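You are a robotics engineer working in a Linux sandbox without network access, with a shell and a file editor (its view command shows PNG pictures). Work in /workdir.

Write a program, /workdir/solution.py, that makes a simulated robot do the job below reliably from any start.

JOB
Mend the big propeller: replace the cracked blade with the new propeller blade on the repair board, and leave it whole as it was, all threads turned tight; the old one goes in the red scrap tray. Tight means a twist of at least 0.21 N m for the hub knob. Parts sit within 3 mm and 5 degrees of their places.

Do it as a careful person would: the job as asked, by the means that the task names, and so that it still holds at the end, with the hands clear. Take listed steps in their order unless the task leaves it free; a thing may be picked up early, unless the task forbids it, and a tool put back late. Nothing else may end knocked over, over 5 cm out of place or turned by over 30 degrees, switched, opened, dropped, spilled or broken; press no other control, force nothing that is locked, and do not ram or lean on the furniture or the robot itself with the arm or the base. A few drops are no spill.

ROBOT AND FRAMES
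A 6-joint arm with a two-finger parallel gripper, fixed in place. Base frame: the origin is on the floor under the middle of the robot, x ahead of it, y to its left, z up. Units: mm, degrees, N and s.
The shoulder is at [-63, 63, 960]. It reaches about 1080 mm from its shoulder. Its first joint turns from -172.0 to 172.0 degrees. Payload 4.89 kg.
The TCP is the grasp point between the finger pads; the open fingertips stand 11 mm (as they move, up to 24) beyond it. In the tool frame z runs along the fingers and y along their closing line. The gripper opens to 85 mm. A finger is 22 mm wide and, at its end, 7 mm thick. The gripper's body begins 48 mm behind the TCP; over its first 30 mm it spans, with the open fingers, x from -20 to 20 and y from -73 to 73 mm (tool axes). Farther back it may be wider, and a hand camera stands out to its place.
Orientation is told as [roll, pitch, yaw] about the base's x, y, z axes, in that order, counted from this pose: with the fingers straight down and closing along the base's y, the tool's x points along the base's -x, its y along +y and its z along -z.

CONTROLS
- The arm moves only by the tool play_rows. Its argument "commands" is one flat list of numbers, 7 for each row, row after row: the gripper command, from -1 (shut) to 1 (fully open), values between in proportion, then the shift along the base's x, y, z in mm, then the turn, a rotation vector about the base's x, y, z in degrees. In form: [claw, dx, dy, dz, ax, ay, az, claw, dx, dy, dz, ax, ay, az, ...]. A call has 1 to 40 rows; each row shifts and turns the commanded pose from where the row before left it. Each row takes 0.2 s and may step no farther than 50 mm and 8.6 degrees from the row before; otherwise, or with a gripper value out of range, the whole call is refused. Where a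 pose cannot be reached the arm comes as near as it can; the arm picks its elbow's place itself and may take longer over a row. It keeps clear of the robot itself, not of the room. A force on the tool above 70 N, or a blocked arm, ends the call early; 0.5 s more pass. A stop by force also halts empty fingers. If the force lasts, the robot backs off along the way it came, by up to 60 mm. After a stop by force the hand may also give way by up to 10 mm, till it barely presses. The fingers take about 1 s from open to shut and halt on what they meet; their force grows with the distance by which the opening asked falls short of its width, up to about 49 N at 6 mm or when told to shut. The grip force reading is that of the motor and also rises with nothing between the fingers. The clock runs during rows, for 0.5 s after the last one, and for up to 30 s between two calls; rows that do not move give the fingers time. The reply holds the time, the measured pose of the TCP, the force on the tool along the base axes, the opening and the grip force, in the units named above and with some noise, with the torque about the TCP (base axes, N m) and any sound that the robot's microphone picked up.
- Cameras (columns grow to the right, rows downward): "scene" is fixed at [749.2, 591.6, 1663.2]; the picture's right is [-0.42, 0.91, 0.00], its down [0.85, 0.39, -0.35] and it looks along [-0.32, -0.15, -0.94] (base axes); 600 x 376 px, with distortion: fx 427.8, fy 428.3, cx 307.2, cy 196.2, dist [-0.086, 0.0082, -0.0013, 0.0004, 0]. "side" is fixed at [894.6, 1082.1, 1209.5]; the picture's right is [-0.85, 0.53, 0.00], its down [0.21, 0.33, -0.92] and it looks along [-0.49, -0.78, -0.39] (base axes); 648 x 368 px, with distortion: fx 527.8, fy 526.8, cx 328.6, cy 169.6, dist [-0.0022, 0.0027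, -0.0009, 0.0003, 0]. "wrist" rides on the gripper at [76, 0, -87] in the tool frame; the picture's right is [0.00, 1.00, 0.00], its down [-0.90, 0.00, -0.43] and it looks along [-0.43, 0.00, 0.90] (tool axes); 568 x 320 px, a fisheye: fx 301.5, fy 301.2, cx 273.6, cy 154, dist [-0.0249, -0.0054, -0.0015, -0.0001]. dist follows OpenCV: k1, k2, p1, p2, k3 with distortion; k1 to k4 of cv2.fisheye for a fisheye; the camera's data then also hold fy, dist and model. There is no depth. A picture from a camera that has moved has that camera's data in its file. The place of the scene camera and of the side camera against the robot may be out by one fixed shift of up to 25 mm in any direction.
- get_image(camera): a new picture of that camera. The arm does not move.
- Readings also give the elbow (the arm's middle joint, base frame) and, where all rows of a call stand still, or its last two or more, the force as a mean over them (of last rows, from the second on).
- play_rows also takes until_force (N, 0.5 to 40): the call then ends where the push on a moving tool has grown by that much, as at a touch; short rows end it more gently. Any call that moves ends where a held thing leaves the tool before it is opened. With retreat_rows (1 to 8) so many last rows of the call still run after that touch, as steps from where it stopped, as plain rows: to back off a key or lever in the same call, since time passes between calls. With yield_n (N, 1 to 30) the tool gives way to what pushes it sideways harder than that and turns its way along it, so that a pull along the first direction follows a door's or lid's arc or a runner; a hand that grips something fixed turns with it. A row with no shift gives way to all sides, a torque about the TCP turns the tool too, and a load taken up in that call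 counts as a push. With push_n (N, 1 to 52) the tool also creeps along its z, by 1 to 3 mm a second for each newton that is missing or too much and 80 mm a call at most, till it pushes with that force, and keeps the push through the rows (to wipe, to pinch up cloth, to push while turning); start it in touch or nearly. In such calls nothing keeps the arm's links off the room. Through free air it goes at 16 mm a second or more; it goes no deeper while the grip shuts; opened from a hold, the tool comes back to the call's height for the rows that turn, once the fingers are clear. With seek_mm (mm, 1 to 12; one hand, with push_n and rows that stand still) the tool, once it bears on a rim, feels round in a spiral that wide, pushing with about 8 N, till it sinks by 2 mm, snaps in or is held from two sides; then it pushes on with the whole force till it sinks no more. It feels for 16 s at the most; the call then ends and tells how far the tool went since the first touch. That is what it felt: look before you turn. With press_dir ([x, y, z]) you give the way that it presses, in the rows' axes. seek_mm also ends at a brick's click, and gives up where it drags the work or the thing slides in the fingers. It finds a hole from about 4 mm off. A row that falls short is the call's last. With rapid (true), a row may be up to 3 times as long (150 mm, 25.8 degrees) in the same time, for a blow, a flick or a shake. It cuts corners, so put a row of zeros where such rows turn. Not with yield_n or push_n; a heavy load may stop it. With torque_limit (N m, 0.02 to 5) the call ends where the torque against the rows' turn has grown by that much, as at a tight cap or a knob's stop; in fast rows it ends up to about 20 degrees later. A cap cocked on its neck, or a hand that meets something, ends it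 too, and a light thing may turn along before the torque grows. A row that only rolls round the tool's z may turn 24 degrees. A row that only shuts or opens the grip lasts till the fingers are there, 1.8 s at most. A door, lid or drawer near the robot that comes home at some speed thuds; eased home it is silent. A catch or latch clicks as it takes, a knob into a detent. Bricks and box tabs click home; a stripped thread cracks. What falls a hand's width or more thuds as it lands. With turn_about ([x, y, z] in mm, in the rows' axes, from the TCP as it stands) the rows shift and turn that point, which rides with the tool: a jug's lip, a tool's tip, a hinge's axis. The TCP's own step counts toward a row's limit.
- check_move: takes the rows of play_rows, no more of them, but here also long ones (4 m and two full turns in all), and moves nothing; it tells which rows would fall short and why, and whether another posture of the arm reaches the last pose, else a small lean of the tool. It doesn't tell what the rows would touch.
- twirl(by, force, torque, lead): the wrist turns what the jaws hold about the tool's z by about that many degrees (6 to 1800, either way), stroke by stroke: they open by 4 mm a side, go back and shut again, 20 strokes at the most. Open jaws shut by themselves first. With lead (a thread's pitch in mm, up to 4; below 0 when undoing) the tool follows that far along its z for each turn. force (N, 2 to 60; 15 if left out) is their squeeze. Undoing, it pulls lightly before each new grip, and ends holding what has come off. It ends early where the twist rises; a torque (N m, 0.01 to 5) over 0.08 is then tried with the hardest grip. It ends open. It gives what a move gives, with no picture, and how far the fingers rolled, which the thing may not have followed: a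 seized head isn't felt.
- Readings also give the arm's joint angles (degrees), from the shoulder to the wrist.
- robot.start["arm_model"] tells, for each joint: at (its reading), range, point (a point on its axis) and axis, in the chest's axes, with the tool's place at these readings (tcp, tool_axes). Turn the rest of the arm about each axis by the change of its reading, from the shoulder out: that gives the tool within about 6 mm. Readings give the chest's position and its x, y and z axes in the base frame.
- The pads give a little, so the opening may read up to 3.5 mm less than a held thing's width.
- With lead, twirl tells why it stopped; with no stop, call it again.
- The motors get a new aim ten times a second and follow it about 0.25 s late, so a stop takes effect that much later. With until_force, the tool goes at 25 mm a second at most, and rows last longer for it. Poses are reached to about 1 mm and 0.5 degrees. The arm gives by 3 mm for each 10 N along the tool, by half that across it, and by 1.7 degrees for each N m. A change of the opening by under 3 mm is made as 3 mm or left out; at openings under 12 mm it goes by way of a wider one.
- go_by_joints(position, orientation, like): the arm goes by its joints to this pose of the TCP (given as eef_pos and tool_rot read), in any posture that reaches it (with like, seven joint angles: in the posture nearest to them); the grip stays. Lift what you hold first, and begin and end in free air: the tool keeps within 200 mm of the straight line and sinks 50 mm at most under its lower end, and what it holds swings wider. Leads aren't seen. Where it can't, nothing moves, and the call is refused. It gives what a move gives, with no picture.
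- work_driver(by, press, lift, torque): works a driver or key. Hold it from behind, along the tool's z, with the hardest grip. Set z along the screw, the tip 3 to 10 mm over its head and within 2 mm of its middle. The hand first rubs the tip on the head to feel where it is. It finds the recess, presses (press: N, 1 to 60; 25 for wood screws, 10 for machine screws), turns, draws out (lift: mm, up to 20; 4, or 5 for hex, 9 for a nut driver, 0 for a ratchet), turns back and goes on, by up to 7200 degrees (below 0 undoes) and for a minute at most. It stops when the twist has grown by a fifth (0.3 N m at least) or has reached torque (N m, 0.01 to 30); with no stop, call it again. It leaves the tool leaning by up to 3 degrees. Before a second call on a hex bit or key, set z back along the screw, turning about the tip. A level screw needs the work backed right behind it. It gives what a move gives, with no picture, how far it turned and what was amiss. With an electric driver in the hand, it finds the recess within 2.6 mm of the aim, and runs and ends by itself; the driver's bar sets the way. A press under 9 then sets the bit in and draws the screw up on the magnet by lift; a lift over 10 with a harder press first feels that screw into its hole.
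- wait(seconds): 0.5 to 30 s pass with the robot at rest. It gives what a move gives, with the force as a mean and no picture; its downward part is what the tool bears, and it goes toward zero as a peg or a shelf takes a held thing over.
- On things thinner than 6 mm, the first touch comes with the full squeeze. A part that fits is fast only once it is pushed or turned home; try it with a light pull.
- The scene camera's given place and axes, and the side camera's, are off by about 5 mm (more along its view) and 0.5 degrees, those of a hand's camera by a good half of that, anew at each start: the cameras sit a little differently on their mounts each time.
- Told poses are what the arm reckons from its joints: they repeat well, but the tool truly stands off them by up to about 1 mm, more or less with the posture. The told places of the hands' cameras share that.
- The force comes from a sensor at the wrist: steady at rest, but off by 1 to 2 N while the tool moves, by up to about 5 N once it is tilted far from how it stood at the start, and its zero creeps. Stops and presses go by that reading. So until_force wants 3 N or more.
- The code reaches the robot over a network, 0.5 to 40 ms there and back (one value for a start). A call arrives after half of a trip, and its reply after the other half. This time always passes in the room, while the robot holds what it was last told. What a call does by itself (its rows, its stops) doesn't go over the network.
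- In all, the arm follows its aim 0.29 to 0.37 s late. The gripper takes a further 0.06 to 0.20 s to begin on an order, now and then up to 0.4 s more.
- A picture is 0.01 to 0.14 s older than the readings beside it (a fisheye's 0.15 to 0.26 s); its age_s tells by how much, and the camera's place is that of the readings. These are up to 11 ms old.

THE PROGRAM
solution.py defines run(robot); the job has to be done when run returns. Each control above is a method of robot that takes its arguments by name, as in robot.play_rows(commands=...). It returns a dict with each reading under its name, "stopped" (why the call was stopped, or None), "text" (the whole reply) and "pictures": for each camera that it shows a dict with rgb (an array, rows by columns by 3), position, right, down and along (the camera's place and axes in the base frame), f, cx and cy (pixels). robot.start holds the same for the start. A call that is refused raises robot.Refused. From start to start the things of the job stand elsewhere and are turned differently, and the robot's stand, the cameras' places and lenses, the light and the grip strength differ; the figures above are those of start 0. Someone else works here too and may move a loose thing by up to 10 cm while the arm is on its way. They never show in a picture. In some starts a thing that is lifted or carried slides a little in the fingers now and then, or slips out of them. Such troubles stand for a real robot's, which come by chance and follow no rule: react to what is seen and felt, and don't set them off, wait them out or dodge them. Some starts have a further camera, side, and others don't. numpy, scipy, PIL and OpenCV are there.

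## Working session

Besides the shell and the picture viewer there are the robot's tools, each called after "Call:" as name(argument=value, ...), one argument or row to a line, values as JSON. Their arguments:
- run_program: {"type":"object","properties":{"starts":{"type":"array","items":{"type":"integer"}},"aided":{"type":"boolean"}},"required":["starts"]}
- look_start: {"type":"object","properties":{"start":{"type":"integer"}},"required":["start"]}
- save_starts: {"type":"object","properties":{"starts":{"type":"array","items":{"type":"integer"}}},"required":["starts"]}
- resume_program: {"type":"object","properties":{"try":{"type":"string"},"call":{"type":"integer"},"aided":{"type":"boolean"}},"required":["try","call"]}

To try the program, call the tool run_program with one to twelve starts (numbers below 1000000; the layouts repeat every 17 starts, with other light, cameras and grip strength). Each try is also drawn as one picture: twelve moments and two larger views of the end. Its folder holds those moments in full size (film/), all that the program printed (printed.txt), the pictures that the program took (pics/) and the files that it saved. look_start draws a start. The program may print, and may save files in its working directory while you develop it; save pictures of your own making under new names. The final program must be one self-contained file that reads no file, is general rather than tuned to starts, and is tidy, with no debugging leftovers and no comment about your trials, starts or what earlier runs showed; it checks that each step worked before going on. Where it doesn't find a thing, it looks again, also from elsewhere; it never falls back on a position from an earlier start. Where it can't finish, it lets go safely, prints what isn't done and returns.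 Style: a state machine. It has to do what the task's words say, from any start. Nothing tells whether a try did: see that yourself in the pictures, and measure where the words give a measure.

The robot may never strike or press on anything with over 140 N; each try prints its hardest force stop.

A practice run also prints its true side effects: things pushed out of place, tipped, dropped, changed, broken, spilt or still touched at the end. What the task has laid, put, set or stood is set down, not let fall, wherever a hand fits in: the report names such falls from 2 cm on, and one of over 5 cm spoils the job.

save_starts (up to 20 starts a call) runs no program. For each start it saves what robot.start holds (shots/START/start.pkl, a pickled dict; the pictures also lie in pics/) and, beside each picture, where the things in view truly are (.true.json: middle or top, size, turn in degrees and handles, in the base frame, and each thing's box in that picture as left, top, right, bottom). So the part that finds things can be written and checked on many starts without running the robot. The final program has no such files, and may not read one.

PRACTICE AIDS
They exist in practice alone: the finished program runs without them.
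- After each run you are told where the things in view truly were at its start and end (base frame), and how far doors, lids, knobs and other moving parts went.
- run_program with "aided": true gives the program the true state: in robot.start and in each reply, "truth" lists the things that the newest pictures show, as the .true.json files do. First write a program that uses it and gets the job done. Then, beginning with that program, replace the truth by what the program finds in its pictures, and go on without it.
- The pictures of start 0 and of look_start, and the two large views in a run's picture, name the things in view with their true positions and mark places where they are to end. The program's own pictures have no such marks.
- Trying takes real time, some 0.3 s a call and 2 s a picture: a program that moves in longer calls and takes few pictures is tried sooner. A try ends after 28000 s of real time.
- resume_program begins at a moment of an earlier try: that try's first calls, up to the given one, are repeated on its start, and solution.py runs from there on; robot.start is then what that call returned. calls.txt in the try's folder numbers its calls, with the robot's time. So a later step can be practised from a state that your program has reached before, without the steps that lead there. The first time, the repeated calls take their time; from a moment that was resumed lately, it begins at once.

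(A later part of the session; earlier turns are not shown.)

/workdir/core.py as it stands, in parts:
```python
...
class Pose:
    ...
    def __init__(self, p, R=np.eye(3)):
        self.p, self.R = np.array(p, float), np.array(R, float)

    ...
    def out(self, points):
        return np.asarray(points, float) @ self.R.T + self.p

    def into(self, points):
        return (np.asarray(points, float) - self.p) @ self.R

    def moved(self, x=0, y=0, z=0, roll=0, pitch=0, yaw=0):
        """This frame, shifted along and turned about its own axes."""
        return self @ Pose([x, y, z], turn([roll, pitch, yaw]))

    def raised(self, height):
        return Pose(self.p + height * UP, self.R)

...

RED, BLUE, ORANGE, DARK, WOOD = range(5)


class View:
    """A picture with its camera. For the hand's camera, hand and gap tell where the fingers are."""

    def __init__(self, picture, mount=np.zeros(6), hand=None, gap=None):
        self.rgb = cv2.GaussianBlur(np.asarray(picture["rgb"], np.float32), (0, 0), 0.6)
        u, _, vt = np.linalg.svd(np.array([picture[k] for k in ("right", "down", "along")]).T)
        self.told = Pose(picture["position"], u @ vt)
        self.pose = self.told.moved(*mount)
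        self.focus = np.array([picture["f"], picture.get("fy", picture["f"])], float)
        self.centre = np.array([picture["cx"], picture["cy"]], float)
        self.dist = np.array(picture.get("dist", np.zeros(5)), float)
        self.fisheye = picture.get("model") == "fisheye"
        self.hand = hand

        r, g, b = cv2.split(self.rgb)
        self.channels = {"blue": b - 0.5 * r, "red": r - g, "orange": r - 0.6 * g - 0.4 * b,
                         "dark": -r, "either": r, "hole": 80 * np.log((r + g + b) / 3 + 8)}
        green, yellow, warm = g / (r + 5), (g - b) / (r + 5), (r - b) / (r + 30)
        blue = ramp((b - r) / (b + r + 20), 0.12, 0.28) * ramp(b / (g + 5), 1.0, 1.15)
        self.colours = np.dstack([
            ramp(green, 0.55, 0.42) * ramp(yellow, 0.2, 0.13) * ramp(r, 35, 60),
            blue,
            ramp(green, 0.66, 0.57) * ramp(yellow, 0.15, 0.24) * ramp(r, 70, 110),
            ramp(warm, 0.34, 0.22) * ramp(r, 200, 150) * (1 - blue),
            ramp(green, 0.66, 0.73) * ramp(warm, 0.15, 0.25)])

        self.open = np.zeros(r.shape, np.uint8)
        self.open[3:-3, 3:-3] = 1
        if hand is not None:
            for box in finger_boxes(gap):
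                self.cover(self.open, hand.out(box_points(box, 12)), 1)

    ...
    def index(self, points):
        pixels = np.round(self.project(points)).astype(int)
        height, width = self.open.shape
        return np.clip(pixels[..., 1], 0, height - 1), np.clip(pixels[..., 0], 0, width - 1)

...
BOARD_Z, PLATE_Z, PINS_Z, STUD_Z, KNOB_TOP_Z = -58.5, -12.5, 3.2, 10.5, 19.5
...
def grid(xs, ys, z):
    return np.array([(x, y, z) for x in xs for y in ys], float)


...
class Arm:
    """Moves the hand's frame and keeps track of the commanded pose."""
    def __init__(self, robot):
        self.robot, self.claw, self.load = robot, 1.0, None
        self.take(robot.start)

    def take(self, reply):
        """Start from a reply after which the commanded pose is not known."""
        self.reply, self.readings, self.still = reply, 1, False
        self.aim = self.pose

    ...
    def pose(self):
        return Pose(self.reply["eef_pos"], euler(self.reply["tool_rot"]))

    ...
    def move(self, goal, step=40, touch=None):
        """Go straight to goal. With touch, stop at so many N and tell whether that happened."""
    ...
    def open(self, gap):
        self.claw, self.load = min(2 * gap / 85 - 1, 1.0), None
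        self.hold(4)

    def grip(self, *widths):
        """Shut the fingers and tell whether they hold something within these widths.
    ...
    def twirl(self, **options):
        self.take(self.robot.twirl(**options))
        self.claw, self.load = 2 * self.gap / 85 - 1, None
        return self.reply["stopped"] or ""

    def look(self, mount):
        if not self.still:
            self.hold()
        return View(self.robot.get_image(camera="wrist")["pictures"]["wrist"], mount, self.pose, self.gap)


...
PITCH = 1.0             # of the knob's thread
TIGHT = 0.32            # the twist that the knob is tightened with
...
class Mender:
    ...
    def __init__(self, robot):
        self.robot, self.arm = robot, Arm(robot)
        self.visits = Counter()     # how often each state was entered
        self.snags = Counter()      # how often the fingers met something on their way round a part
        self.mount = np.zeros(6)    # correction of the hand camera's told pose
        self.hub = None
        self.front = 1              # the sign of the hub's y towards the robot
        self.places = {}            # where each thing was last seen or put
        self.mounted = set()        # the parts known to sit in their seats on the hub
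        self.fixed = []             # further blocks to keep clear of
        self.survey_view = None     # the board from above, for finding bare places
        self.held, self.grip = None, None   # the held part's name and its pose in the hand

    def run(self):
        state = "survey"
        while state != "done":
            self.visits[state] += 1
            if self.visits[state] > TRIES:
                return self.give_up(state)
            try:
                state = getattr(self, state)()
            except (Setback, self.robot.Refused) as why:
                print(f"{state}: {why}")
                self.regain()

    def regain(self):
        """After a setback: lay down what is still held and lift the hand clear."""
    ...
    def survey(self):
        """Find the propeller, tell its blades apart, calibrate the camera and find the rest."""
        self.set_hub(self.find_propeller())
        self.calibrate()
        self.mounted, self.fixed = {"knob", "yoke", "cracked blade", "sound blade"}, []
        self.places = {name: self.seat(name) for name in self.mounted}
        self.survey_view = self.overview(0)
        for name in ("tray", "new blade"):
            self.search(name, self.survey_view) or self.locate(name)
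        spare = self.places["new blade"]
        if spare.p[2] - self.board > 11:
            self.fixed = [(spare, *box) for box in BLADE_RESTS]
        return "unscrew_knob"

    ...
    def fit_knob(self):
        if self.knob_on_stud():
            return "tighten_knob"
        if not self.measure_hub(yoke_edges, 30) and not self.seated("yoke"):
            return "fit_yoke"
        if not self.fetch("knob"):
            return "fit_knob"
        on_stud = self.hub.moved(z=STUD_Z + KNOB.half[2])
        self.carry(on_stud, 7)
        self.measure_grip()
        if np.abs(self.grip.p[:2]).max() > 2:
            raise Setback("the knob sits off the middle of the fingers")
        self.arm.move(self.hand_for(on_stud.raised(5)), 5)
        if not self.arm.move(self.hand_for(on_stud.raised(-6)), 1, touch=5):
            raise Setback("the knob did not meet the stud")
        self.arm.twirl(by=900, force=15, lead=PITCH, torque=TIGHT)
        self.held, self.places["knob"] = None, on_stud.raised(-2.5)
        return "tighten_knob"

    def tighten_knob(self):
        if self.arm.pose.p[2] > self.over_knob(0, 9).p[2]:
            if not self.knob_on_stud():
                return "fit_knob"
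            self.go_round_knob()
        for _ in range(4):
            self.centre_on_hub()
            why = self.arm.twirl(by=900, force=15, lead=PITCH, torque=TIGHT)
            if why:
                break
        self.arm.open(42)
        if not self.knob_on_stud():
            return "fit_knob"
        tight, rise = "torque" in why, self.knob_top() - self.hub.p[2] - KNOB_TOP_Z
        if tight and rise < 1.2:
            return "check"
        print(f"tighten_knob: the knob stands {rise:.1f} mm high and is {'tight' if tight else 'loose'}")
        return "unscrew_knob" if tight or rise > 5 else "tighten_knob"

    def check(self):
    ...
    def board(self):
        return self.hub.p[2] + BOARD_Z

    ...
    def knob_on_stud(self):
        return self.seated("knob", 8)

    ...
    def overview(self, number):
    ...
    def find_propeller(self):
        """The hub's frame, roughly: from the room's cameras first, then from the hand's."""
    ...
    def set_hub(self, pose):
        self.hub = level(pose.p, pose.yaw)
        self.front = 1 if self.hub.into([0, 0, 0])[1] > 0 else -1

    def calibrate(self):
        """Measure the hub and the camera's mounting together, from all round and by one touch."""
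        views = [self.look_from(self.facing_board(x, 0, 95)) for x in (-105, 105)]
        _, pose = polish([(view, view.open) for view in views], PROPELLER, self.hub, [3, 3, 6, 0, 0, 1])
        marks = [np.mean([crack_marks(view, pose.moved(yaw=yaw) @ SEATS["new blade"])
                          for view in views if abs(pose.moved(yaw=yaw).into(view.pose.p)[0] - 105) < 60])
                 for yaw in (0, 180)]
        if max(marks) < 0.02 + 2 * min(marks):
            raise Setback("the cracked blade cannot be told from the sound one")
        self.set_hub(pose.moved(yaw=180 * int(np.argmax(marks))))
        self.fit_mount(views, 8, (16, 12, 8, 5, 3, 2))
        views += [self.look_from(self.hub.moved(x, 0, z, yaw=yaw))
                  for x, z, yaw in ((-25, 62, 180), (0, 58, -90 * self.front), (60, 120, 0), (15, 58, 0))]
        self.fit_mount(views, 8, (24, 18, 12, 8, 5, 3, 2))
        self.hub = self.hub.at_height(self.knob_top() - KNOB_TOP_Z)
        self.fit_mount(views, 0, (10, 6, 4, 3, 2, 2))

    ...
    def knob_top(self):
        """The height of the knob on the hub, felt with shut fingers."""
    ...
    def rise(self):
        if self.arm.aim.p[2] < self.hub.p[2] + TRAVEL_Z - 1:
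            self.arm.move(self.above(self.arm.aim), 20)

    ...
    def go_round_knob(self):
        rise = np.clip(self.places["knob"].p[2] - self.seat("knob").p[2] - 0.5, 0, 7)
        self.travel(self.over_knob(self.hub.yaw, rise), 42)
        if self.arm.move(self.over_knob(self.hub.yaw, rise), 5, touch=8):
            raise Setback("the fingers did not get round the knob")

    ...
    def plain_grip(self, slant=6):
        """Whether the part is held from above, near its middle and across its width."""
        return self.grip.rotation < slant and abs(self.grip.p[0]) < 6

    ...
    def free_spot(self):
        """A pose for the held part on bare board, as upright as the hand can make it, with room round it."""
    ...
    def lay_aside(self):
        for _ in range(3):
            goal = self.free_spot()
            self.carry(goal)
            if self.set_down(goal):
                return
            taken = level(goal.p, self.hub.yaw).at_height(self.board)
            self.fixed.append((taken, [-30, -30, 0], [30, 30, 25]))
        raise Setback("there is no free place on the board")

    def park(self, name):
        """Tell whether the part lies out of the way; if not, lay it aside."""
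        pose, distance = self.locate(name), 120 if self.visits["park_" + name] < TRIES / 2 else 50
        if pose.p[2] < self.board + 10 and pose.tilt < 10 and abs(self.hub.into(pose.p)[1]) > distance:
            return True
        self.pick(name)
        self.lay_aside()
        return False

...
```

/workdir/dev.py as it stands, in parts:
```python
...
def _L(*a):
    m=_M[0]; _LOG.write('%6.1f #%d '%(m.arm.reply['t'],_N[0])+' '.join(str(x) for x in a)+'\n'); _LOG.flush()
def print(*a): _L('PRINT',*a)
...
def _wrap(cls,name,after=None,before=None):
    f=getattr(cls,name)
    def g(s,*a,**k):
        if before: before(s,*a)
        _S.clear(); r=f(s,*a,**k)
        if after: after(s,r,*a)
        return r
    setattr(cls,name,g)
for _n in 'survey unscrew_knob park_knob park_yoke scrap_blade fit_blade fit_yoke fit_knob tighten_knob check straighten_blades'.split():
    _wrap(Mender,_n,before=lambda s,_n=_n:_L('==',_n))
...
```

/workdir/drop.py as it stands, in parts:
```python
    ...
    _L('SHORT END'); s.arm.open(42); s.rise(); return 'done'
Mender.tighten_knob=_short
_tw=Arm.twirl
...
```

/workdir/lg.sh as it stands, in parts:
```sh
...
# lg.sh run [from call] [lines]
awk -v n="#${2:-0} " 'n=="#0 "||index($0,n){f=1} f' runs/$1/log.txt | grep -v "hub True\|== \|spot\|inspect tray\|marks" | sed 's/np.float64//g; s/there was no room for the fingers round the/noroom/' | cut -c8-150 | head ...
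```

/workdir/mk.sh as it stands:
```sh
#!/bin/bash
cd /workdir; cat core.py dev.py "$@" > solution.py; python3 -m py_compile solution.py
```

```bash
cd /workdir && python3 - <<'EOF'
s=open('core.py').read()
def R(a,b,n=1):
    global s
    assert s.count(a)==n,(a,s.count(a))
    s=s.replace(a,b)
# tightening in two states
R('''        if self.knob_on_stud():
            return "tighten_knob"
''','''        if self.knob_on_stud():
            return "screw_knob_down"
''')
R('''on_stud.raised(-2.5)
        return "tighten_knob"

    def tighten_knob(self):''','''on_stud.raised(-2.5)
        return "screw_knob_down"

    def screw_knob_down(self):''')
R('''        tight, rise = "torque" in why, self.knob_top() - self.hub.p[2] - KNOB_TOP_Z
        if tight and rise < 1.2:
            return "check"
        print(f"tighten_knob: the knob stands {rise:.1f} mm high and is {'tight' if tight else 'loose'}")
        return "unscrew_knob" if tight or rise > 5 else "tighten_knob"
''','''        stiff, rise = "torque" in why, self.knob_top() - self.hub.p[2] - KNOB_TOP_Z
        if stiff and rise < 1.2:
            return "tighten_knob"
        print(f"screw_knob_down: the knob stands {rise:.1f} mm high and is {'stiff' if stiff else 'loose'}")
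        return "unscrew_knob" if stiff or rise > 5 else "screw_knob_down"

    def tighten_knob(self):
        """A jolt between the jaws can end a stroke early, so the twist has to be reached twice more."""
        self.go_round_knob()
        ends = [self.arm.twirl(by=200, force=15, lead=PITCH, torque=TIGHT) for _ in range(2)]
        self.arm.open(42)
        return "check" if all("torque" in why for why in ends) else "screw_knob_down"
''')
R('''                self.regain()
        return "tighten_knob"
''','''                self.regain()
        return "screw_knob_down"
''')
# parking
R('''        self.fixed = []             # further blocks to keep clear of
''','''        self.parked = {}            # the free place that was chosen for each part laid aside
        self.fixed = []             # further blocks to keep clear of
''')
R('''            goal = self.free_spot()
''','''            goal = self.free_spot()
            if self.plain_grip():
                self.parked[self.held] = goal.p
''')
R('''        if pose.p[2] < self.board + 10 and pose.tilt < 10 and abs(self.hub.into(pose.p)[1]) > distance:
            return True
''','''        aside = (abs(self.hub.into(pose.p)[1]) > distance
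                 or np.linalg.norm(pose.p - self.parked.get(name, np.inf)) < 15)
        if aside and pose.p[2] < self.board + 10 and pose.tilt < 10:
            return True
''')
# colour balance
R('''    def __init__(self, picture, mount=np.zeros(6), hand=None, gap=None):
        self.rgb = cv2.GaussianBlur(np.asarray(picture["rgb"], np.float32), (0, 0), 0.6)
''','''    def __init__(self, picture, mount=np.zeros(6), hand=None, gap=None, gains=1.0):
        self.rgb = cv2.GaussianBlur(np.float32(picture["rgb"]) * np.float32(gains), (0, 0), 0.6)
''')
R('''        self.robot, self.claw, self.load = robot, 1.0, None
''','''        self.robot, self.claw, self.load = robot, 1.0, None
        self.gains = np.ones(3)     # for the colours of the hand's camera
''')
R('''        return View(self.robot.get_image(camera="wrist")["pictures"]["wrist"], mount, self.pose, self.gap)
''','''        picture = self.robot.get_image(camera="wrist")["pictures"]["wrist"]
        return View(picture, mount, self.pose, self.gap, self.gains)
''')
R('''        self.set_hub(self.find_propeller())
''','''        self.set_hub(self.find_propeller())
        self.balance_colours()
''')
R('''    def calibrate(self):''','''    def balance_colours(self):
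        """Take the colour cast out of the hand's pictures, by the wood of the board."""
        view = self.overview(0)
        ground = self.hub.out(grid(range(-60, 61, 5), self.front * np.arange(60, 151, 5), BOARD_Z))
        wood = np.median(view.rgb[view.index(ground)], 0) + 1
        self.arm.gains = np.clip(self.arm.gains * WOOD_TINT * wood[1] / wood, 0.85, 1.18)

    def calibrate(self):''')
R('''RED, BLUE, ORANGE, DARK, WOOD = range(5)
''','''RED, BLUE, ORANGE, DARK, WOOD = range(5)
WOOD_TINT = np.array([1.22, 1.0, 0.64])     # the board's red, green and blue, against its green
''')
open('core.py','w').write(s)
EOF
awk 'length>110{print NR": "$0}' core.py
sed -i 's/fit_knob tighten_knob check/fit_knob screw_knob_down tighten_knob check/' dev.py; sed -i 's/Mender.tighten_knob=_short/Mender.screw_knob_down=_short/' drop.py
cat > end.py <<'EOF'


# ================= dev: log the knob's true angle after each tightening stroke, and probe how far it could go
_wrap(Mender,'balance_colours',lambda s,r:_L('  gains',np.round(s.arm.gains,3)))
def _ky(tag):
    t=_M[0].robot.r.get_image(camera='wrist')['truth']; t=t['things'] if isinstance(t,dict) else t
    _L('KY',tag,[x['yaw'] for x in t if x['name']=='hub knob'])
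_wrap(Arm,'twirl',lambda s,r:'torque' in r and _ky('stop'))
_wrap(Arm,'grip',lambda s,r,*a:_M[0].visits['park_knob']==0 and _L('KY force',s.reply['grip_force']))
_run=run
def run(robot):
    _run(robot); m=_M[0]; a=m.arm
    a.open(42); m.go_round_knob(); zero=a.reply['moment'][2]; a.grip(27); out=[]
    for i in range(16):
        r=robot.play_rows(commands=[-1,0,0,0,0,0,4.0]+[-1,0,0,0,0,0,0]*3)
        t=robot.get_image(camera='wrist')['truth']; t=t['things'] if isinstance(t,dict) else t
        out.append('%.0f:%.2f'%([x['yaw'] for x in t if x['name']=='hub knob'][0],zero-r['moment'][2]))
    _L('KY undo',' '.join(out))
    a.take(r); a.open(42); m.rise()
EOF
./mk.sh end.py
```

```text
(no output)
```

Call:
run_program(
  starts=[1702,1703,1704,61,46,47],
  aided=true,
)

```text
start 1702: the program ran to its end; ended at 804 s after 389 calls; force stops 0; side effects: none; picture: runs/035_start1702/film.png
truly, at the start (base frame, mm): propeller blade middle [635.0, 603.0, 812.0], turned 135.0 degrees; propeller blade middle [497.0, 571.0, 778.0], turned -45.0 degrees; hub yoke middle [704.0, 534.0, 820.0], turned -45.0 degrees; hub knob middle [704.0, 534.0, 832.0], turned -45.0 degrees; cracked blade middle [773.0, 465.0, 812.0], turned -45.0 degrees; scrap top [746.0, 322.0, 766.0], turned -45.0 degrees
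truly, at the end (base frame, mm): propeller blade middle [635.0, 603.0, 812.0], turned 135.0 degrees; propeller blade middle [772.0, 465.0, 812.0], turned -46.0 degrees; hub yoke middle [703.0, 534.0, 820.0], turned -45.0 degrees; hub knob middle [704.0, 534.0, 832.0], turned -91.0 degrees; cracked blade middle [748.0, 320.0, 772.0], turned -45.0 degrees; scrap top [746.0, 322.0, 766.0], turned -45.0 degrees; propeller stand middle [704.0, 534.0, 797.0], turned -45.0 degrees; repair board middle [661.0, 492.0, 767.0], turned -45.0 degrees; aisle side small motor middle [787.0, 708.0, 857.0], turned to 0.0 degrees (shut 0.0, open 360.0); aisle side propeller middle [771.0, 715.0, 870.0], turned -45.0 degrees; red scrap tray middle [746.0, 322.0, 775.0], turned -45.0 degrees; lock nut middle [984.0, 655.0, 877.0], turned -45.0 degrees; outer propeller middle [983.0, 639.0, 870.0], turned -45.0 degrees; outer small motor middle [984.0, 655.0, 857.0], turned to -0.0 degrees (shut 0.0, open 360.0); phone middle [747.0, 851.0, 828.0], turned -48.0 degrees; cream flight battery middle [866.0, 809.0, 881.0], turned -45.0 degrees
truly, parts that move: aisle side small motor turns from 0 (shut) to 360 (open) degrees: 0 at the start, 0 to 0 on the way, 0 at the end; outer small motor turns from 0 (shut) to 360 (open) degrees: -0 at the start, -0 to -0 on the way, -0 at the end; battery strap turns from 0 (shut) to 150 (open) degrees: -0 at the start, -0 to -0 on the way, -0 at the end; phone stand turns from 0 (shut) to 44 (open) degrees: 44 at the start, 44 to 44 on the way, 44 at the end; receiver band button slides from 0 (shut) to 1 (open) mm: -0 at the start, -0 to -0 on the way, -0 at the end; receiver channel button slides from 0 (shut) to 1 (open) mm: -0 at the start, -0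 to -0 on the way, -0 at the end; phone power button slides from 0 (shut) to 1 (open) mm: -0 at the start, -0 to -0 on the way, -0 at the end; aisle side heavy motor turns from 0 (shut) to 360 (open) degrees: 0 at the start, 0 to 0 on the way, 0 at the end

start 1703: the program ran to its end; ended at 794 s after 403 calls; force stops 0; side effects: none; picture: runs/035_start1703/film.png
truly, at the start (base frame, mm): propeller blade middle [705.0, 603.0, 812.0], turned 135.0 degrees; propeller blade middle [567.0, 571.0, 778.0], turned -45.0 degrees; hub yoke middle [774.0, 534.0, 820.0], turned -45.0 degrees; hub knob middle [774.0, 534.0, 832.0], turned -45.0 degrees; cracked blade middle [843.0, 465.0, 812.0], turned -45.0 degrees; scrap top [817.0, 322.0, 766.0], turned -45.0 degrees
truly, at the end (base frame, mm): propeller blade middle [705.0, 603.0, 812.0], turned 135.0 degrees; propeller blade middle [842.0, 464.0, 812.0], turned -46.0 degrees; hub yoke middle [774.0, 533.0, 820.0], turned -45.0 degrees; hub knob middle [774.0, 534.0, 832.0], turned -90.0 degrees; cracked blade middle [817.0, 322.0, 772.0], turned -45.0 degrees; scrap top [817.0, 322.0, 766.0], turned -45.0 degrees; propeller stand middle [774.0, 534.0, 797.0], turned -45.0 degrees; repair board middle [732.0, 491.0, 767.0], turned -45.0 degrees; lock nut middle [857.0, 708.0, 877.0], turned -45.0 degrees; aisle side small motor middle [857.0, 708.0, 857.0], turned to 0.0 degrees (shut 0.0, open 360.0); aisle side propeller middle [842.0, 715.0, 870.0], turned -45.0 degrees; red scrap tray middle [817.0, 322.0, 775.0], turned -45.0 degrees; outer propeller middle [1054.0, 639.0, 870.0], turned -45.0 degrees; outer small motor middle [1054.0, 655.0, 857.0], turned to -0.0 degrees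 (shut 0.0, open 360.0); phone middle [818.0, 851.0, 828.0], turned -48.0 degrees; cream flight battery middle [937.0, 809.0, 881.0], turned -45.0 degrees
truly, parts that move: aisle side small motor turns from 0 (shut) to 360 (open) degrees: 0 at the start, 0 to 0 on the way, 0 at the end; outer small motor turns from 0 (shut) to 360 (open) degrees: -0 at the start, -0 to -0 on the way, -0 at the end; battery strap turns from 0 (shut) to 150 (open) degrees: -0 at the start, -0 to -0 on the way, -0 at the end; phone stand turns from 0 (shut) to 44 (open) degrees: 44 at the start, 44 to 44 on the way, 44 at the end; receiver band button slides from 0 (shut) to 1 (open) mm: -0 at the start, -0 to -0 on the way, -0 at the end; phone power button slides from 0 (shut) to 1 (open) mm: -0 at the start, -0 to -0 on the way, -0 at the end; aisle side heavy motor turns from 0 (shut) to 360 (open) degrees: 0 at the start, 0 to 0 on the way, 0 at the end; inner whip aerial turns from 0 (shut) to 75 (open) degrees: -0 at the start, -0 to -0 on the way, -0 at the end

start 1704: the program ran to its end; ended at 776 s after 388 calls; force stops 0; side effects: none; picture: runs/035_start1704/film.png
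truly, at the start (base frame, mm): propeller blade middle [635.0, 532.0, 812.0], turned 135.0 degrees; propeller blade middle [497.0, 500.0, 778.0], turned -45.0 degrees; hub yoke middle [704.0, 463.0, 820.0], turned -45.0 degrees; hub knob middle [704.0, 463.0, 832.0], turned -45.0 degrees; cracked blade middle [773.0, 394.0, 812.0], turned -45.0 degrees; scrap top [746.0, 251.0, 766.0], turned -45.0 degrees; red scrap tray middle [746.0, 251.0, 775.0], turned -45.0 degrees
truly, at the end (base frame, mm): propeller blade middle [634.0, 532.0, 812.0], turned 135.0 degrees; propeller blade middle [771.0, 394.0, 812.0], turned -46.0 degrees; hub yoke middle [703.0, 463.0, 820.0], turned -45.0 degrees; hub knob middle [703.0, 463.0, 832.0], turned -91.0 degrees; cracked blade middle [747.0, 250.0, 772.0], turned -45.0 degrees; scrap top [746.0, 251.0, 766.0], turned -45.0 degrees; propeller stand middle [703.0, 463.0, 797.0], turned -45.0 degrees; repair board middle [661.0, 421.0, 767.0], turned -45.0 degrees; aisle side small motor middle [787.0, 637.0, 857.0], turned to 0.0 degrees (shut 0.0, open 360.0); aisle side propeller middle [771.0, 644.0, 870.0], turned -45.0 degrees; red scrap tray middle [746.0, 251.0, 775.0], turned -45.0 degrees; lock nut middle [984.0, 584.0, 877.0], turned -45.0 degrees; outer propeller middle [983.0, 569.0, 870.0], turned -45.0 degrees; outer small motor middle [984.0, 584.0, 857.0], turned to -0.0 degrees (shut 0.0, open 360.0); phone middle [747.0, 781.0, 828.0], turned -48.0 degrees; cream flight battery middle [866.0, 738.0, 881.0], turned -45.0 degrees
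truly, parts that move: aisle side small motor turns from 0 (shut) to 360 (open) degrees: 0 at the start, 0 to 0 on the way, 0 at the end; outer small motor turns from 0 (shut) to 360 (open) degrees: -0 at the start, -0 to -0 on the way, -0 at the end; battery strap turns from 0 (shut) to 150 (open) degrees: -0 at the start, -0 to -0 on the way, -0 at the end; phone stand turns from 0 (shut) to 44 (open) degrees: 44 at the start, 44 to 44 on the way, 44 at the end; phone power button slides from 0 (shut) to 1 (open) mm: -0 at the start, -0 to -0 on the way, -0 at the end; aisle side heavy motor turns from 0 (shut) to 360 (open) degrees: 0 at the start, 0 to 0 on the way, 0 at the end; receiver record button slides from 0 (shut) to 1 (open) mm: -0 at the start, -0 to -0 on the way, -0 at the end; inner whip aerial turns from 0 (shut) to 75 (open) degrees: -0 at the start, -0 to -0 on the way, -0 at the end

start 61: the program ran to its end; ended at 885 s after 530 calls; force stops 0; side effects: none; picture: runs/035_start61/film.png
truly, at the start (base frame, mm): propeller blade middle [705.0, 603.0, 812.0], turned 135.0 degrees; propeller blade middle [567.0, 571.0, 778.0], turned -45.0 degrees; hub yoke middle [774.0, 534.0, 820.0], turned -45.0 degrees; hub knob middle [774.0, 534.0, 832.0], turned -45.0 degrees; cracked blade middle [843.0, 465.0, 812.0], turned -45.0 degrees; scrap top [817.0, 322.0, 766.0], turned -45.0 degrees
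truly, at the end (base frame, mm): propeller blade middle [705.0, 603.0, 812.0], turned 134.0 degrees; propeller blade middle [566.0, 570.0, 778.0], turned -46.0 degrees; hub yoke middle [711.0, 482.0, 771.0], turned 136.0 degrees; hub knob middle [702.0, 407.0, 769.0], turned -61.0 degrees; cracked blade middle [842.0, 464.0, 812.0], turned -45.0 degrees; scrap top [817.0, 321.0, 766.0], turned -45.0 degrees; propeller stand middle [774.0, 533.0, 797.0], turned -45.0 degrees; repair board middle [732.0, 491.0, 767.0], turned -45.0 degrees; lock nut middle [857.0, 708.0, 877.0], turned -45.0 degrees; aisle side small motor middle [857.0, 708.0, 857.0], turned to 0.0 degrees (shut 0.0, open 360.0); aisle side propeller middle [842.0, 715.0, 870.0], turned -45.0 degrees; red scrap tray middle [817.0, 321.0, 775.0], turned -45.0 degrees; lock nut middle [1054.0, 655.0, 877.0], turned -45.0 degrees; outer propeller middle [1054.0, 639.0, 870.0], turned -45.0 degrees; outer small motor middle [1054.0, 655.0, 857.0], turned to -0.0 degrees (shut 0.0, open 360.0); phone middle [818.0, 851.0, 828.0], turned -48.0 degrees
truly, parts that move: aisle side small motor turns from 0 (shut) to 360 (open) degrees: 0 at the start, 0 to 0 on the way, 0 at the end; outer small motor turns from 0 (shut) to 360 (open) degrees: -0 at the start, -0 to -0 on the way, -0 at the end; battery strap turns from 0 (shut) to 150 (open) degrees: -0 at the start, -0 to -0 on the way, -0 at the end; receiver record button slides from 0 (shut) to 1 (open) mm: -0 at the start, -0 to -0 on the way, -0 at the end; phone power button slides from 0 (shut) to 1 (open) mm: -0 at the start, -0 to -0 on the way, -0 at the end; aisle side heavy motor turns from 0 (shut) to 360 (open) degrees: 0 at the start, 0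 to 0 on the way, 0 at the end; inner whip aerial turns from 0 (shut) to 75 (open) degrees: -0 at the start, -0 to -0 on the way, -0 at the end

start 46: the program ran to its end; ended at 812 s after 388 calls; force stops 0; side effects: none; picture: runs/035_start46/film.png
truly, at the start (base frame, mm): propeller blade middle [634.0, 674.0, 812.0], turned 135.0 degrees; propeller blade middle [496.0, 642.0, 778.0], turned -45.0 degrees; hub yoke middle [703.0, 605.0, 820.0], turned -45.0 degrees; hub knob middle [703.0, 605.0, 832.0], turned -45.0 degrees; cracked blade middle [772.0, 536.0, 812.0], turned -45.0 degrees; scrap top [746.0, 393.0, 766.0], turned -45.0 degrees
truly, at the end (base frame, mm): propeller blade middle [634.0, 674.0, 812.0], turned 135.0 degrees; propeller blade middle [772.0, 535.0, 812.0], turned -46.0 degrees; hub yoke middle [703.0, 604.0, 820.0], turned -45.0 degrees; hub knob middle [703.0, 605.0, 832.0], turned -91.0 degrees; cracked blade middle [747.0, 391.0, 772.0], turned -45.0 degrees; scrap top [746.0, 393.0, 766.0], turned -45.0 degrees; propeller stand middle [703.0, 605.0, 797.0], turned -45.0 degrees; repair board middle [661.0, 562.0, 767.0], turned -45.0 degrees; lock nut middle [786.0, 779.0, 877.0], turned -45.0 degrees; aisle side small motor middle [786.0, 779.0, 857.0], turned to 0.0 degrees (shut 0.0, open 360.0); aisle side propeller middle [771.0, 786.0, 870.0], turned -45.0 degrees; red scrap tray middle [746.0, 393.0, 775.0], turned -45.0 degrees; phone middle [746.0, 922.0, 828.0], turned -48.0 degrees; cream flight battery middle [865.0, 880.0, 881.0], turned -45.0 degrees; battery strap middle [913.0, 867.0, 901.0], turned to -0.0 degrees (shut 0.0, open 150.0); long-legged drone middle [917.0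, 872.0, 828.0], turned -45.0 degrees
truly, parts that move: aisle side small motor turns from 0 (shut) to 360 (open) degrees: 0 at the start, 0 to 0 on the way, 0 at the end; outer small motor turns from 0 (shut) to 360 (open) degrees: -0 at the start, -0 to -0 on the way, -0 at the end; battery strap turns from 0 (shut) to 150 (open) degrees: -0 at the start, -0 to -0 on the way, -0 at the end; inner whip aerial turns from 0 (shut) to 75 (open) degrees: -0 at the start, -0 to -0 on the way, -0 at the end; receiver channel button slides from 0 (shut) to 1 (open) mm: -0 at the start, -0 to -0 on the way, -0 at the end; phone power button slides from 0 (shut) to 1 (open) mm: -0 at the start, -0 to -0 on the way, -0 at the end; aisle side heavy motor turns from 0 (shut) to 360 (open) degrees: 0 at the start, 0 to 0 on the way, 0 at the end; receiver band button slides from 0 (shut) to 1 (open) mm: -0 at the start, -0 to -0 on the way, -0 at the end

start 47: the program ran to its end; ended at 798 s after 403 calls; force stops 0; side effects: none; picture: runs/035_start47/film.png
truly, at the start (base frame, mm): propeller blade middle [599.0, 567.0, 812.0], turned 135.0 degrees; propeller blade middle [461.0, 536.0, 778.0], turned -45.0 degrees; hub yoke middle [668.0, 499.0, 820.0], turned -45.0 degrees; hub knob middle [668.0, 499.0, 832.0], turned -45.0 degrees; cracked blade middle [737.0, 430.0, 812.0], turned -45.0 degrees; scrap top [711.0, 286.0, 766.0], turned -45.0 degrees; red scrap tray middle [711.0, 286.0, 775.0], turned -45.0 degrees; repair board middle [626.0, 456.0, 767.0], turned -45.0 degrees; propeller stand middle [668.0, 499.0, 797.0], turned -45.0 degrees
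truly, at the end (base frame, mm): propeller blade middle [599.0, 567.0, 812.0], turned 135.0 degrees; propeller blade middle [736.0, 428.0, 812.0], turned -46.0 degrees; hub yoke middle [668.0, 498.0, 820.0], turned -44.0 degrees; hub knob middle [668.0, 498.0, 832.0], turned -91.0 degrees; cracked blade middle [712.0, 284.0, 772.0], turned -45.0 degrees; scrap top [711.0, 286.0, 766.0], turned -45.0 degrees; propeller stand middle [668.0, 498.0, 797.0], turned -45.0 degrees; repair board middle [626.0, 456.0, 767.0], turned -45.0 degrees; lock nut middle [751.0, 672.0, 877.0], turned -45.0 degrees; aisle side small motor middle [751.0, 672.0, 857.0], turned to 0.0 degrees (shut 0.0, open 360.0); aisle side propeller middle [736.0, 679.0, 870.0], turned -45.0 degrees; red scrap tray middle [711.0, 286.0, 775.0], turned -45.0 degrees; outer propeller middle [948.0, 604.0, 870.0], turned -45.0 degrees; outer small motor middle [948.0, 620.0, 857.0], turned to -0.0 degrees (shut 0.0, open 360.0); phone middle [711.0, 816.0, 828.0], turned -48.0 degrees; cream flight battery middle [830.0, 773.0, 881.0], turned -45.0 degrees
truly, parts that move: aisle side small motor turns from 0 (shut) to 360 (open) degrees: 0 at the start, 0 to 0 on the way, 0 at the end; outer small motor turns from 0 (shut) to 360 (open) degrees: -0 at the start, -0 to -0 on the way, -0 at the end; battery strap turns from 0 (shut) to 150 (open) degrees: -0 at the start, -0 to -0 on the way, -0 at the end; receiver power button slides from 0 (shut) to 1 (open) mm: -0 at the start, -0 to -0 on the way, -0 at the end; receiver search button slides from 0 (shut) to 1 (open) mm: -0 at the start, -0 to -0 on the way, -0 at the end; phone power button slides from 0 (shut) to 1 (open) mm: -0 at the start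, -0 to -0 on the way, -0 at the end; aisle side heavy motor turns from 0 (shut) to 360 (open) degrees: 0 at the start, 0 to 0 on the way, 0 at the end; receiver record button slides from 0 (shut) to 1 (open) mm: -0 at the start, -0 to -0 on the way, -0 at the end
```

```bash
cd /workdir && cp core.py solution.py; for r in runs/035_*; do echo "--- $r"; grep -h "PRINT\|SOUND\|gains\|KY\|swing\|Error" $r/log.txt | cut -c8-220 | sed 's/#[0-9]* *//; s/KY //; s/swing //' | tr '\n' ';'; grep -c "== park_yoke" $r/log.txt; done
```

```text
--- runs/035_start1702
gains [0.934 1.    1.035];force 42.6;stop [-152.0];stop [-155.0];stop [-155.0];new blade [0.69] -0.72;sound blade [0.66] -0.28;PRINT The propeller is mended.;undo -153:0.47 -149:0.36 -145:0.36 -140:0.27 -136:0.26 -132:0.23 -128:0.13 -124:0.10 -120:0.08 -116:0.09 -112:0.08 -108:0.06 -104:0.06 -99:0.03 -95:0.03 -91:0.03;2
--- runs/035_start1703
gains [1.012 1.    1.016];force 37.3;stop [-136.0];stop [-139.0];stop [-142.0];new blade [0.66] -0.42;sound blade [0.71] -0.61;PRINT The propeller is mended.;undo -142:0.07 -142:-0.05 -141:0.27 -138:0.18 -134:0.21 -130:0.10 -126:0.10 -122:0.10 -118:0.05 -114:0.06 -110:0.03 -106:0.01 -102:0.02 -98:0.06 -94:0.00 -90:0.01;2
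--- runs/035_start1704
gains [0.927 1.    1.07 ];force 39.5;stop [-146.0];stop [-153.0];stop [-156.0];new blade [0.71] -0.28;sound blade [0.7] -0.65;PRINT The propeller is mended.;undo -153:0.46 -149:0.41 -145:0.39 -141:0.21 -137:0.22 -133:0.21 -128:0.18 -124:0.09 -120:0.11 -116:0.08 -112:0.09 -108:0.08 -104:0.06 -100:-0.01 -96:0.03 -91:0.04;2
--- runs/035_start46
gains [1.024 1.    1.057];force 43.6;stop [-146.0];stop [-148.0];stop [-154.0];new blade [0.68] -0.99;sound blade [0.65] -0.16;PRINT The propeller is mended.;undo -153:0.50 -149:0.36 -144:0.31 -140:0.30 -136:0.22 -132:0.21 -128:0.17 -124:0.13 -120:0.14 -116:0.06 -112:0.06 -108:0.05 -103:0.05 -99:0.06 -95:0.03 -91:0.01;2
--- runs/035_start47
gains [0.952 1.    1.081];force 43.4;stop [-146.0];stop [-152.0];stop [-155.0];new blade [0.81] -1.36;sound blade [0.66] -0.65;PRINT The propeller is mended.;undo -152:0.42 -148:0.37 -144:0.27 -140:0.28 -136:0.25 -132:0.21 -128:0.16 -124:0.15 -119:0.14 -115:0.07 -111:0.08 -107:0.07 -103:0.06 -99:0.07 -95:0.04 -91:0.05;2
--- runs/035_start61
gains [0.957 1.    1.048];force 40.1;PRINT unscrew_knob: the part slipped out of the fingers;PRINT park_yoke: the part slipped out of the fingers;PRINT Not done: the job stopped at 'park yoke'; this and all later steps are left.;undo -61:0.04 -61:0.02 -61:0.03 -61:0.04 -61:0.11 -61:0.10 -61:0.06 -61:0.06 -61:0.06 -61:-0.01 -61:0.06 -61:0.09 -61:0.11 -61:0.04 -61:0.05 -61:0.07;14
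```

```bash
cd /workdir; awk '/park_yoke: the part slipped/{f=1} f' runs/035_start61/log.txt | grep -v "hub True\|spot\|marks\|short" | sed 's/np.float64//g' | cut -c8-170 | head -34
```

```text
#163 PRINT park_yoke: the part slipped out of the fingers
#165 == park_yoke
#173   inspect yoke True 0.97 0.88 [717.3 477.1 770.8|90.2 -0.7 -45.3] err [-0.5  0.3 -0.2] yaw -45 tilt 90
#174   plan yoke ([0.0 0.0 -20.7|90.0 0.0 0.0], ((9.0), (9.0)), 25)
#179   there yoke True [0.94] [716.5 477.8 771.2|90.2 -0.2 -45.3] err [-1.2  1.   0.2] yaw -45 tilt 90
#183   grip yoke [] [-0.4 0.0 -21.0|90.0 0.0 0.0] err [-2.   0.7 17.6] yaw -45 tilt 90
#184   free [-10.0 -90.0 -48.8|48.0 0.0 180.0] hand [-10.4 -104.0 -33.2|-42.0 0.0 180.0]
#186   grip yoke [] [-0.4 0.0 -21.0|90.0 0.0 0.0] err [-15.9   1.   35.1] yaw -45 tilt 90
#187     touch at [692.2 468.8 788.7|-42.2 0.0 134.8] goal z 771.0 [-1.1, 2.2, 0.2]
#188   let go yoke [702.6 478.5 777.0|47.8 0.1 134.8] hand [692.3 468.9 792.5|-42.2 0.1 134.8]
#190 == park_yoke
#198   inspect yoke True 0.93 0.92 [707.1 486.0 770.8|89.2 -0.9 -45.5] err [-0.7  0.2 -0.2] yaw 135 tilt 90
#199   plan yoke ([0.0 0.0 -20.7|90.0 0.0 0.0], ((9.0), (9.0)), 25)
#204   there yoke True [0.78] [707.0 486.1 770.3|89.2 -0.8 -45.5] err [-0.8  0.3 -0.7] yaw 135 tilt 90
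#208   grip yoke [] [-0.1 0.0 -20.8|90.0 0.0 0.0] err [-1.6  1.  17.2] yaw 135 tilt 90
#209   free [-10.0 -90.0 -48.8|48.0 0.0 180.0] hand [-10.1 -103.9 -33.3|-42.0 -0.0 180.0]
#211   grip yoke [] [-0.1 0.0 -20.8|90.0 0.0 0.0] err [-6.9 -7.5 35.1] yaw 135 tilt 90
#212     touch at [691.6 468.8 787.1|-41.9 -0.2 135.0] goal z 770.9 [-0.5, 2.1, 0.0]
#213   let go yoke [701.6 478.8 775.5|48.1 -0.2 135.0] hand [691.7 469.0 791.0|-41.9 -0.2 135.0]
#215 == park_yoke
#223   inspect yoke True 0.95 0.86 [705.8 484.0 771.4|93.4 -0.0 -45.5] err [-0.   0.2  0.4] yaw -45 tilt 90
#224   plan yoke ([0.0 -0.0 -20.7|90.0 0.0 0.0], ((9.0), (9.0)), 25)
#229   there yoke True [0.95] [705.8 483.8 772.9|93.4 -0.4 -45.6] err [0.1 0.  1.9] yaw -45 tilt 90
#233   grip yoke [] [0.9 0.0 -20.4|90.0 0.0 0.0] err [-1.2 -0.3 20. ] yaw -45 tilt 90
#234   free [-10.0 -90.0 -48.8|48.0 0.0 180.0] hand [-9.1 -103.6 -33.7|-42.0 0.0 180.0]
#236   grip yoke [] [0.9 0.0 -20.4|90.0 0.0 0.0] err [-3.  -6.  34.9] yaw -45 tilt 90
#237     touch at [694.2 468.1 787.9|-42.1 -0.2 134.9] goal z 770.5 [-0.7, 2.3, 0.2]
#238   let go yoke [703.2 478.7 776.8|47.9 -0.1 134.9] hand [694.2 468.4 791.9|-42.1 -0.1 134.9]
#240 == park_yoke
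#248   inspect yoke True 0.95 0.94 [709.3 485.0 770.2|89.5 -0.8 -45.9] err [-0.5  1.2 -0.8] yaw 134 tilt 90
#249   plan yoke ([-0.0 0.0 -20.7|90.0 -0.0 -0.0], ((9.0), (9.0)), 25)
#254   there yoke True [0.95] [710.3 484.0 771.8|89.5 -0.7 -45.9] err [0.5 0.2 0.8] yaw 134 tilt 90
#258   grip yoke [] [0.5 0.0 -20.5|90.0 -0.0 -0.0] err [ 1.4  1.2 18.7] yaw 134 tilt 90
#259   free [-10.0 -90.0 -48.8|48.0 0.0 180.0] hand [-9.5 -103.7 -33.6|-42.0 0.0 180.0]
```

```bash
cd /workdir && grep -n "" runs/035_start61/calls.txt | sed -n '184,191p' | cut -d: -f2 | tr '\n' ';'; cat > exp.py <<'EOF'


# ================= watch the leaning release
def run(robot):
    arm=Arm(robot); arm.claw=-1; f=open('log.txt','w')
    def S(tag):
        r=robot.get_image(camera='wrist'); t=r['truth']; t=t['things'] if isinstance(t,dict) else t
        y=[(x['centre'],x['tilt']) for x in t if x['name']=='hub yoke']
        f.write('%s %s gap %s F %s yoke %s\n'%(tag,arm.reply['eef_pos'],arm.gap,arm.reply['wrist_force'],y)); f.flush()
    S('touch'); arm.move(arm.aim.raised(4)); S('raised'); arm.open(arm.gap+10); S('open')
    for i in range(3):
        arm.move(arm.aim.moved(z=6),20); S('back')
    arm.move(arm.aim.moved(z=50),20); S('back')
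EOF
cat core.py exp.py > solution.py
```

```text
184 371.6 s check_move;185 372.6 s play_rows;186 379.2 s play_rows;187 382.4 s play_rows;188 383.2 s play_rows;189 385.1 s play_rows;190 386.9 s play_rows;191 386.9 s check_move;
```

Call:
resume_program(
  try="035_start61",
  call=187,
  aided=true,
)

```text
start 61: the program ran to its end; ended at 389 s after 13 calls; force stops 0; side effects: none; picture: runs/036_start61/film.png
truly, at the start (base frame, mm): propeller blade middle [705.0, 603.0, 812.0], turned 135.0 degrees; propeller blade middle [567.0, 571.0, 778.0], turned -45.0 degrees; hub yoke middle [774.0, 534.0, 820.0], turned -45.0 degrees; hub knob middle [774.0, 534.0, 832.0], turned -45.0 degrees; cracked blade middle [843.0, 465.0, 812.0], turned -45.0 degrees; scrap top [817.0, 322.0, 766.0], turned -45.0 degrees
truly, at the end (base frame, mm): propeller blade middle [706.0, 603.0, 812.0], turned 135.0 degrees; propeller blade middle [567.0, 570.0, 778.0], turned -46.0 degrees; hub yoke middle [708.0, 486.0, 771.0], turned 135.0 degrees; hub knob middle [702.0, 407.0, 769.0], turned -61.0 degrees; cracked blade middle [843.0, 465.0, 812.0], turned -45.0 degrees; scrap top [817.0, 322.0, 766.0], turned -45.0 degrees; repair board middle [732.0, 491.0, 767.0], turned -45.0 degrees; propeller stand middle [774.0, 534.0, 797.0], turned -45.0 degrees; red scrap tray middle [817.0, 322.0, 775.0], turned -45.0 degrees; aisle side small motor middle [857.0, 708.0, 857.0], turned to 0.0 degrees (shut 0.0, open 360.0); lock nut middle [857.0, 708.0, 877.0], turned -45.0 degrees; aisle side propeller middle [842.0, 715.0, 870.0], turned -45.0 degrees; phone middle [818.0, 851.0, 828.0], turned -48.0 degrees; flight pack middle [1090.0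, 338.0, 768.0], turned -52.0 degrees
truly, parts that move: aisle side small motor turns from 0 (shut) to 360 (open) degrees: 0 at the start, 0 to 0 on the way, 0 at the end; outer small motor turns from 0 (shut) to 360 (open) degrees: -0 at the start, -0 to -0 on the way, -0 at the end; battery strap turns from 0 (shut) to 150 (open) degrees: -0 at the start, -0 to -0 on the way, -0 at the end; aisle side heavy motor turns from 0 (shut) to 360 (open) degrees: 0 at the start, 0 to 0 on the way, 0 at the end
```

```bash
cd /workdir && cp core.py solution.py; r=$(ls -d runs/0* | tail -1); cat $r/log.txt; python3 - $r <<'EOF'
import glob,cv2,numpy as np,sys
fs=sorted(glob.glob(sys.argv[1]+'/pics/*wrist.png'))[-7:]
ims=[cv2.resize(cv2.imread(f)[130:300,190:370],None,fx=1.5,fy=1.5) for f in fs[1:5]]
cv2.imwrite('v/a.png',np.hstack(ims))
EOF
```

```text
touch [692.5, 468.7, 788.4] gap 8.7 F [-1.1, 2.2, 0.2] yoke [([703.0, 481.0, 772.0], 132)]
raised [692.2, 469.0, 792.5] gap 8.7 F [-0.5, 2.0, -1.5] yoke [([703.0, 481.0, 776.0], 132)]
open [692.3, 469.0, 792.5] gap 18.5 F [-0.6, 2.3, -1.1] yoke [([708.0, 486.0, 771.0], 90)]
back [689.5, 465.7, 796.7] gap 18.5 F [-0.6, 2.5, -1.1] yoke [([708.0, 486.0, 771.0], 90)]
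back [686.8, 463.0, 801.6] gap 18.5 F [-0.4, 2.7, -1.2] yoke [([708.0, 486.0, 771.0], 90)]
back [684.0, 460.1, 805.4] gap 18.5 F [-0.8, 2.4, -0.9] yoke [([708.0, 486.0, 771.0], 90)]
back [660.1, 436.4, 842.7] gap 18.5 F [-0.5, 2.5, -1.3] yoke [([708.0, 486.0, 771.0], 90)]
```

View /workdir/v/a.png

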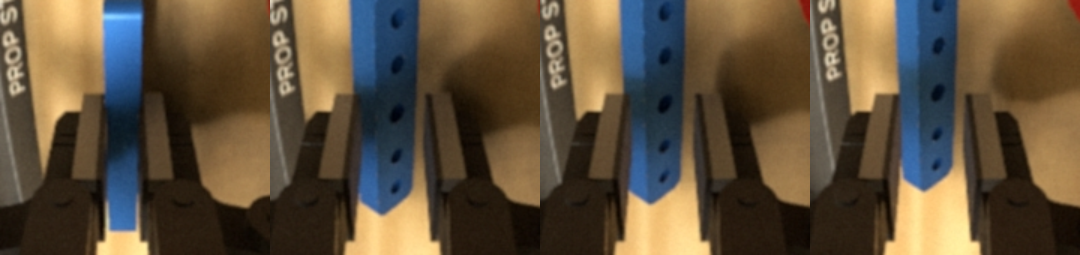

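```bash
cd /workdir
cat > exp.py <<'EOF'


# ================= watch the leaning release
def run(robot):
    arm=Arm(robot); arm.claw=-1; f=open('log.txt','w')
    def S(tag):
        r=robot.get_image(camera='wrist'); t=r['truth']; t=t['things'] if isinstance(t,dict) else t
        y=[(x['centre'],x['tilt']) for x in t if x['name']=='hub yoke']
        f.write('%s %s gap %s F %s yoke %s\n'%(tag,arm.reply['eef_pos'],arm.gap,arm.reply['wrist_force'],y)); f.flush()
    arm.move(arm.aim.raised(1)); S('raised'); arm.open(arm.gap+4.5); S('open')
    for i in range(4):
        arm.move(arm.aim.moved(z=4),3); S('back')
    arm.open(arm.gap+6); S('open')
    arm.move(arm.aim.moved(z=50),20); S('back')
EOF
cat core.py exp.py > solution.py
```

```text
(no output)
```

Call:
resume_program(
  try="035_start61",
  call=187,
  aided=true,
)

```text
start 61: the program ran to its end; ended at 392 s after 16 calls; force stops 0; side effects: none; picture: runs/037_start61/film.png
truly, at the start (base frame, mm): propeller blade middle [705.0, 603.0, 812.0], turned 135.0 degrees; propeller blade middle [567.0, 571.0, 778.0], turned -45.0 degrees; hub yoke middle [774.0, 534.0, 820.0], turned -45.0 degrees; hub knob middle [774.0, 534.0, 832.0], turned -45.0 degrees; cracked blade middle [843.0, 465.0, 812.0], turned -45.0 degrees; scrap top [817.0, 322.0, 766.0], turned -45.0 degrees
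truly, at the end (base frame, mm): propeller blade middle [706.0, 603.0, 812.0], turned 135.0 degrees; propeller blade middle [567.0, 570.0, 778.0], turned -46.0 degrees; hub yoke middle [698.0, 476.0, 766.0], turned 134.0 degrees; hub knob middle [702.0, 407.0, 769.0], turned -61.0 degrees; cracked blade middle [843.0, 465.0, 812.0], turned -45.0 degrees; scrap top [817.0, 322.0, 766.0], turned -45.0 degrees; repair board middle [732.0, 491.0, 767.0], turned -45.0 degrees; propeller stand middle [774.0, 534.0, 797.0], turned -45.0 degrees; red scrap tray middle [817.0, 322.0, 775.0], turned -45.0 degrees; aisle side small motor middle [857.0, 708.0, 857.0], turned to 0.0 degrees (shut 0.0, open 360.0); lock nut middle [857.0, 708.0, 877.0], turned -45.0 degrees; aisle side propeller middle [842.0, 715.0, 870.0], turned -45.0 degrees; phone middle [818.0, 851.0, 828.0], turned -48.0 degrees; flight pack middle [1090.0, 338.0, 768.0], turned -52.0 degrees
truly, parts that move: aisle side small motor turns from 0 (shut) to 360 (open) degrees: 0 at the start, 0 to 0 on the way, 0 at the end; outer small motor turns from 0 (shut) to 360 (open) degrees: -0 at the start, -0 to -0 on the way, -0 at the end
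```

```bash
cd /workdir && cp core.py solution.py; r=$(ls -d runs/0* | tail -1); cat $r/log.txt
```

```text
raised [692.4, 468.9, 789.4] gap 8.7 F [-0.6, 1.9, -0.9] yoke [([703.0, 481.0, 773.0], 132)]
open [692.4, 468.9, 789.5] gap 13.2 F [-0.8, 2.1, -0.7] yoke [([702.0, 480.0, 771.0], 137)]
back [690.4, 467.3, 792.4] gap 13.2 F [-0.5, 2.1, -1.0] yoke [([702.0, 480.0, 771.0], 136)]
back [688.2, 465.6, 795.5] gap 13.2 F [-0.7, 1.7, -1.0] yoke [([702.0, 480.0, 772.0], 134)]
back [686.4, 463.9, 798.6] gap 13.2 F [-1.1, 1.8, -1.4] yoke [([698.0, 476.0, 766.0], 180)]
back [683.8, 461.3, 801.6] gap 13.2 F [-0.4, 2.1, -1.0] yoke [([698.0, 476.0, 766.0], 180)]
open [683.8, 461.3, 801.6] gap 19.3 F [-0.7, 2.2, -1.1] yoke [([698.0, 476.0, 766.0], 180)]
back [660.5, 437.5, 838.9] gap 19.3 F [-0.8, 2.2, -1.1] yoke [([698.0, 476.0, 766.0], 180)]
```

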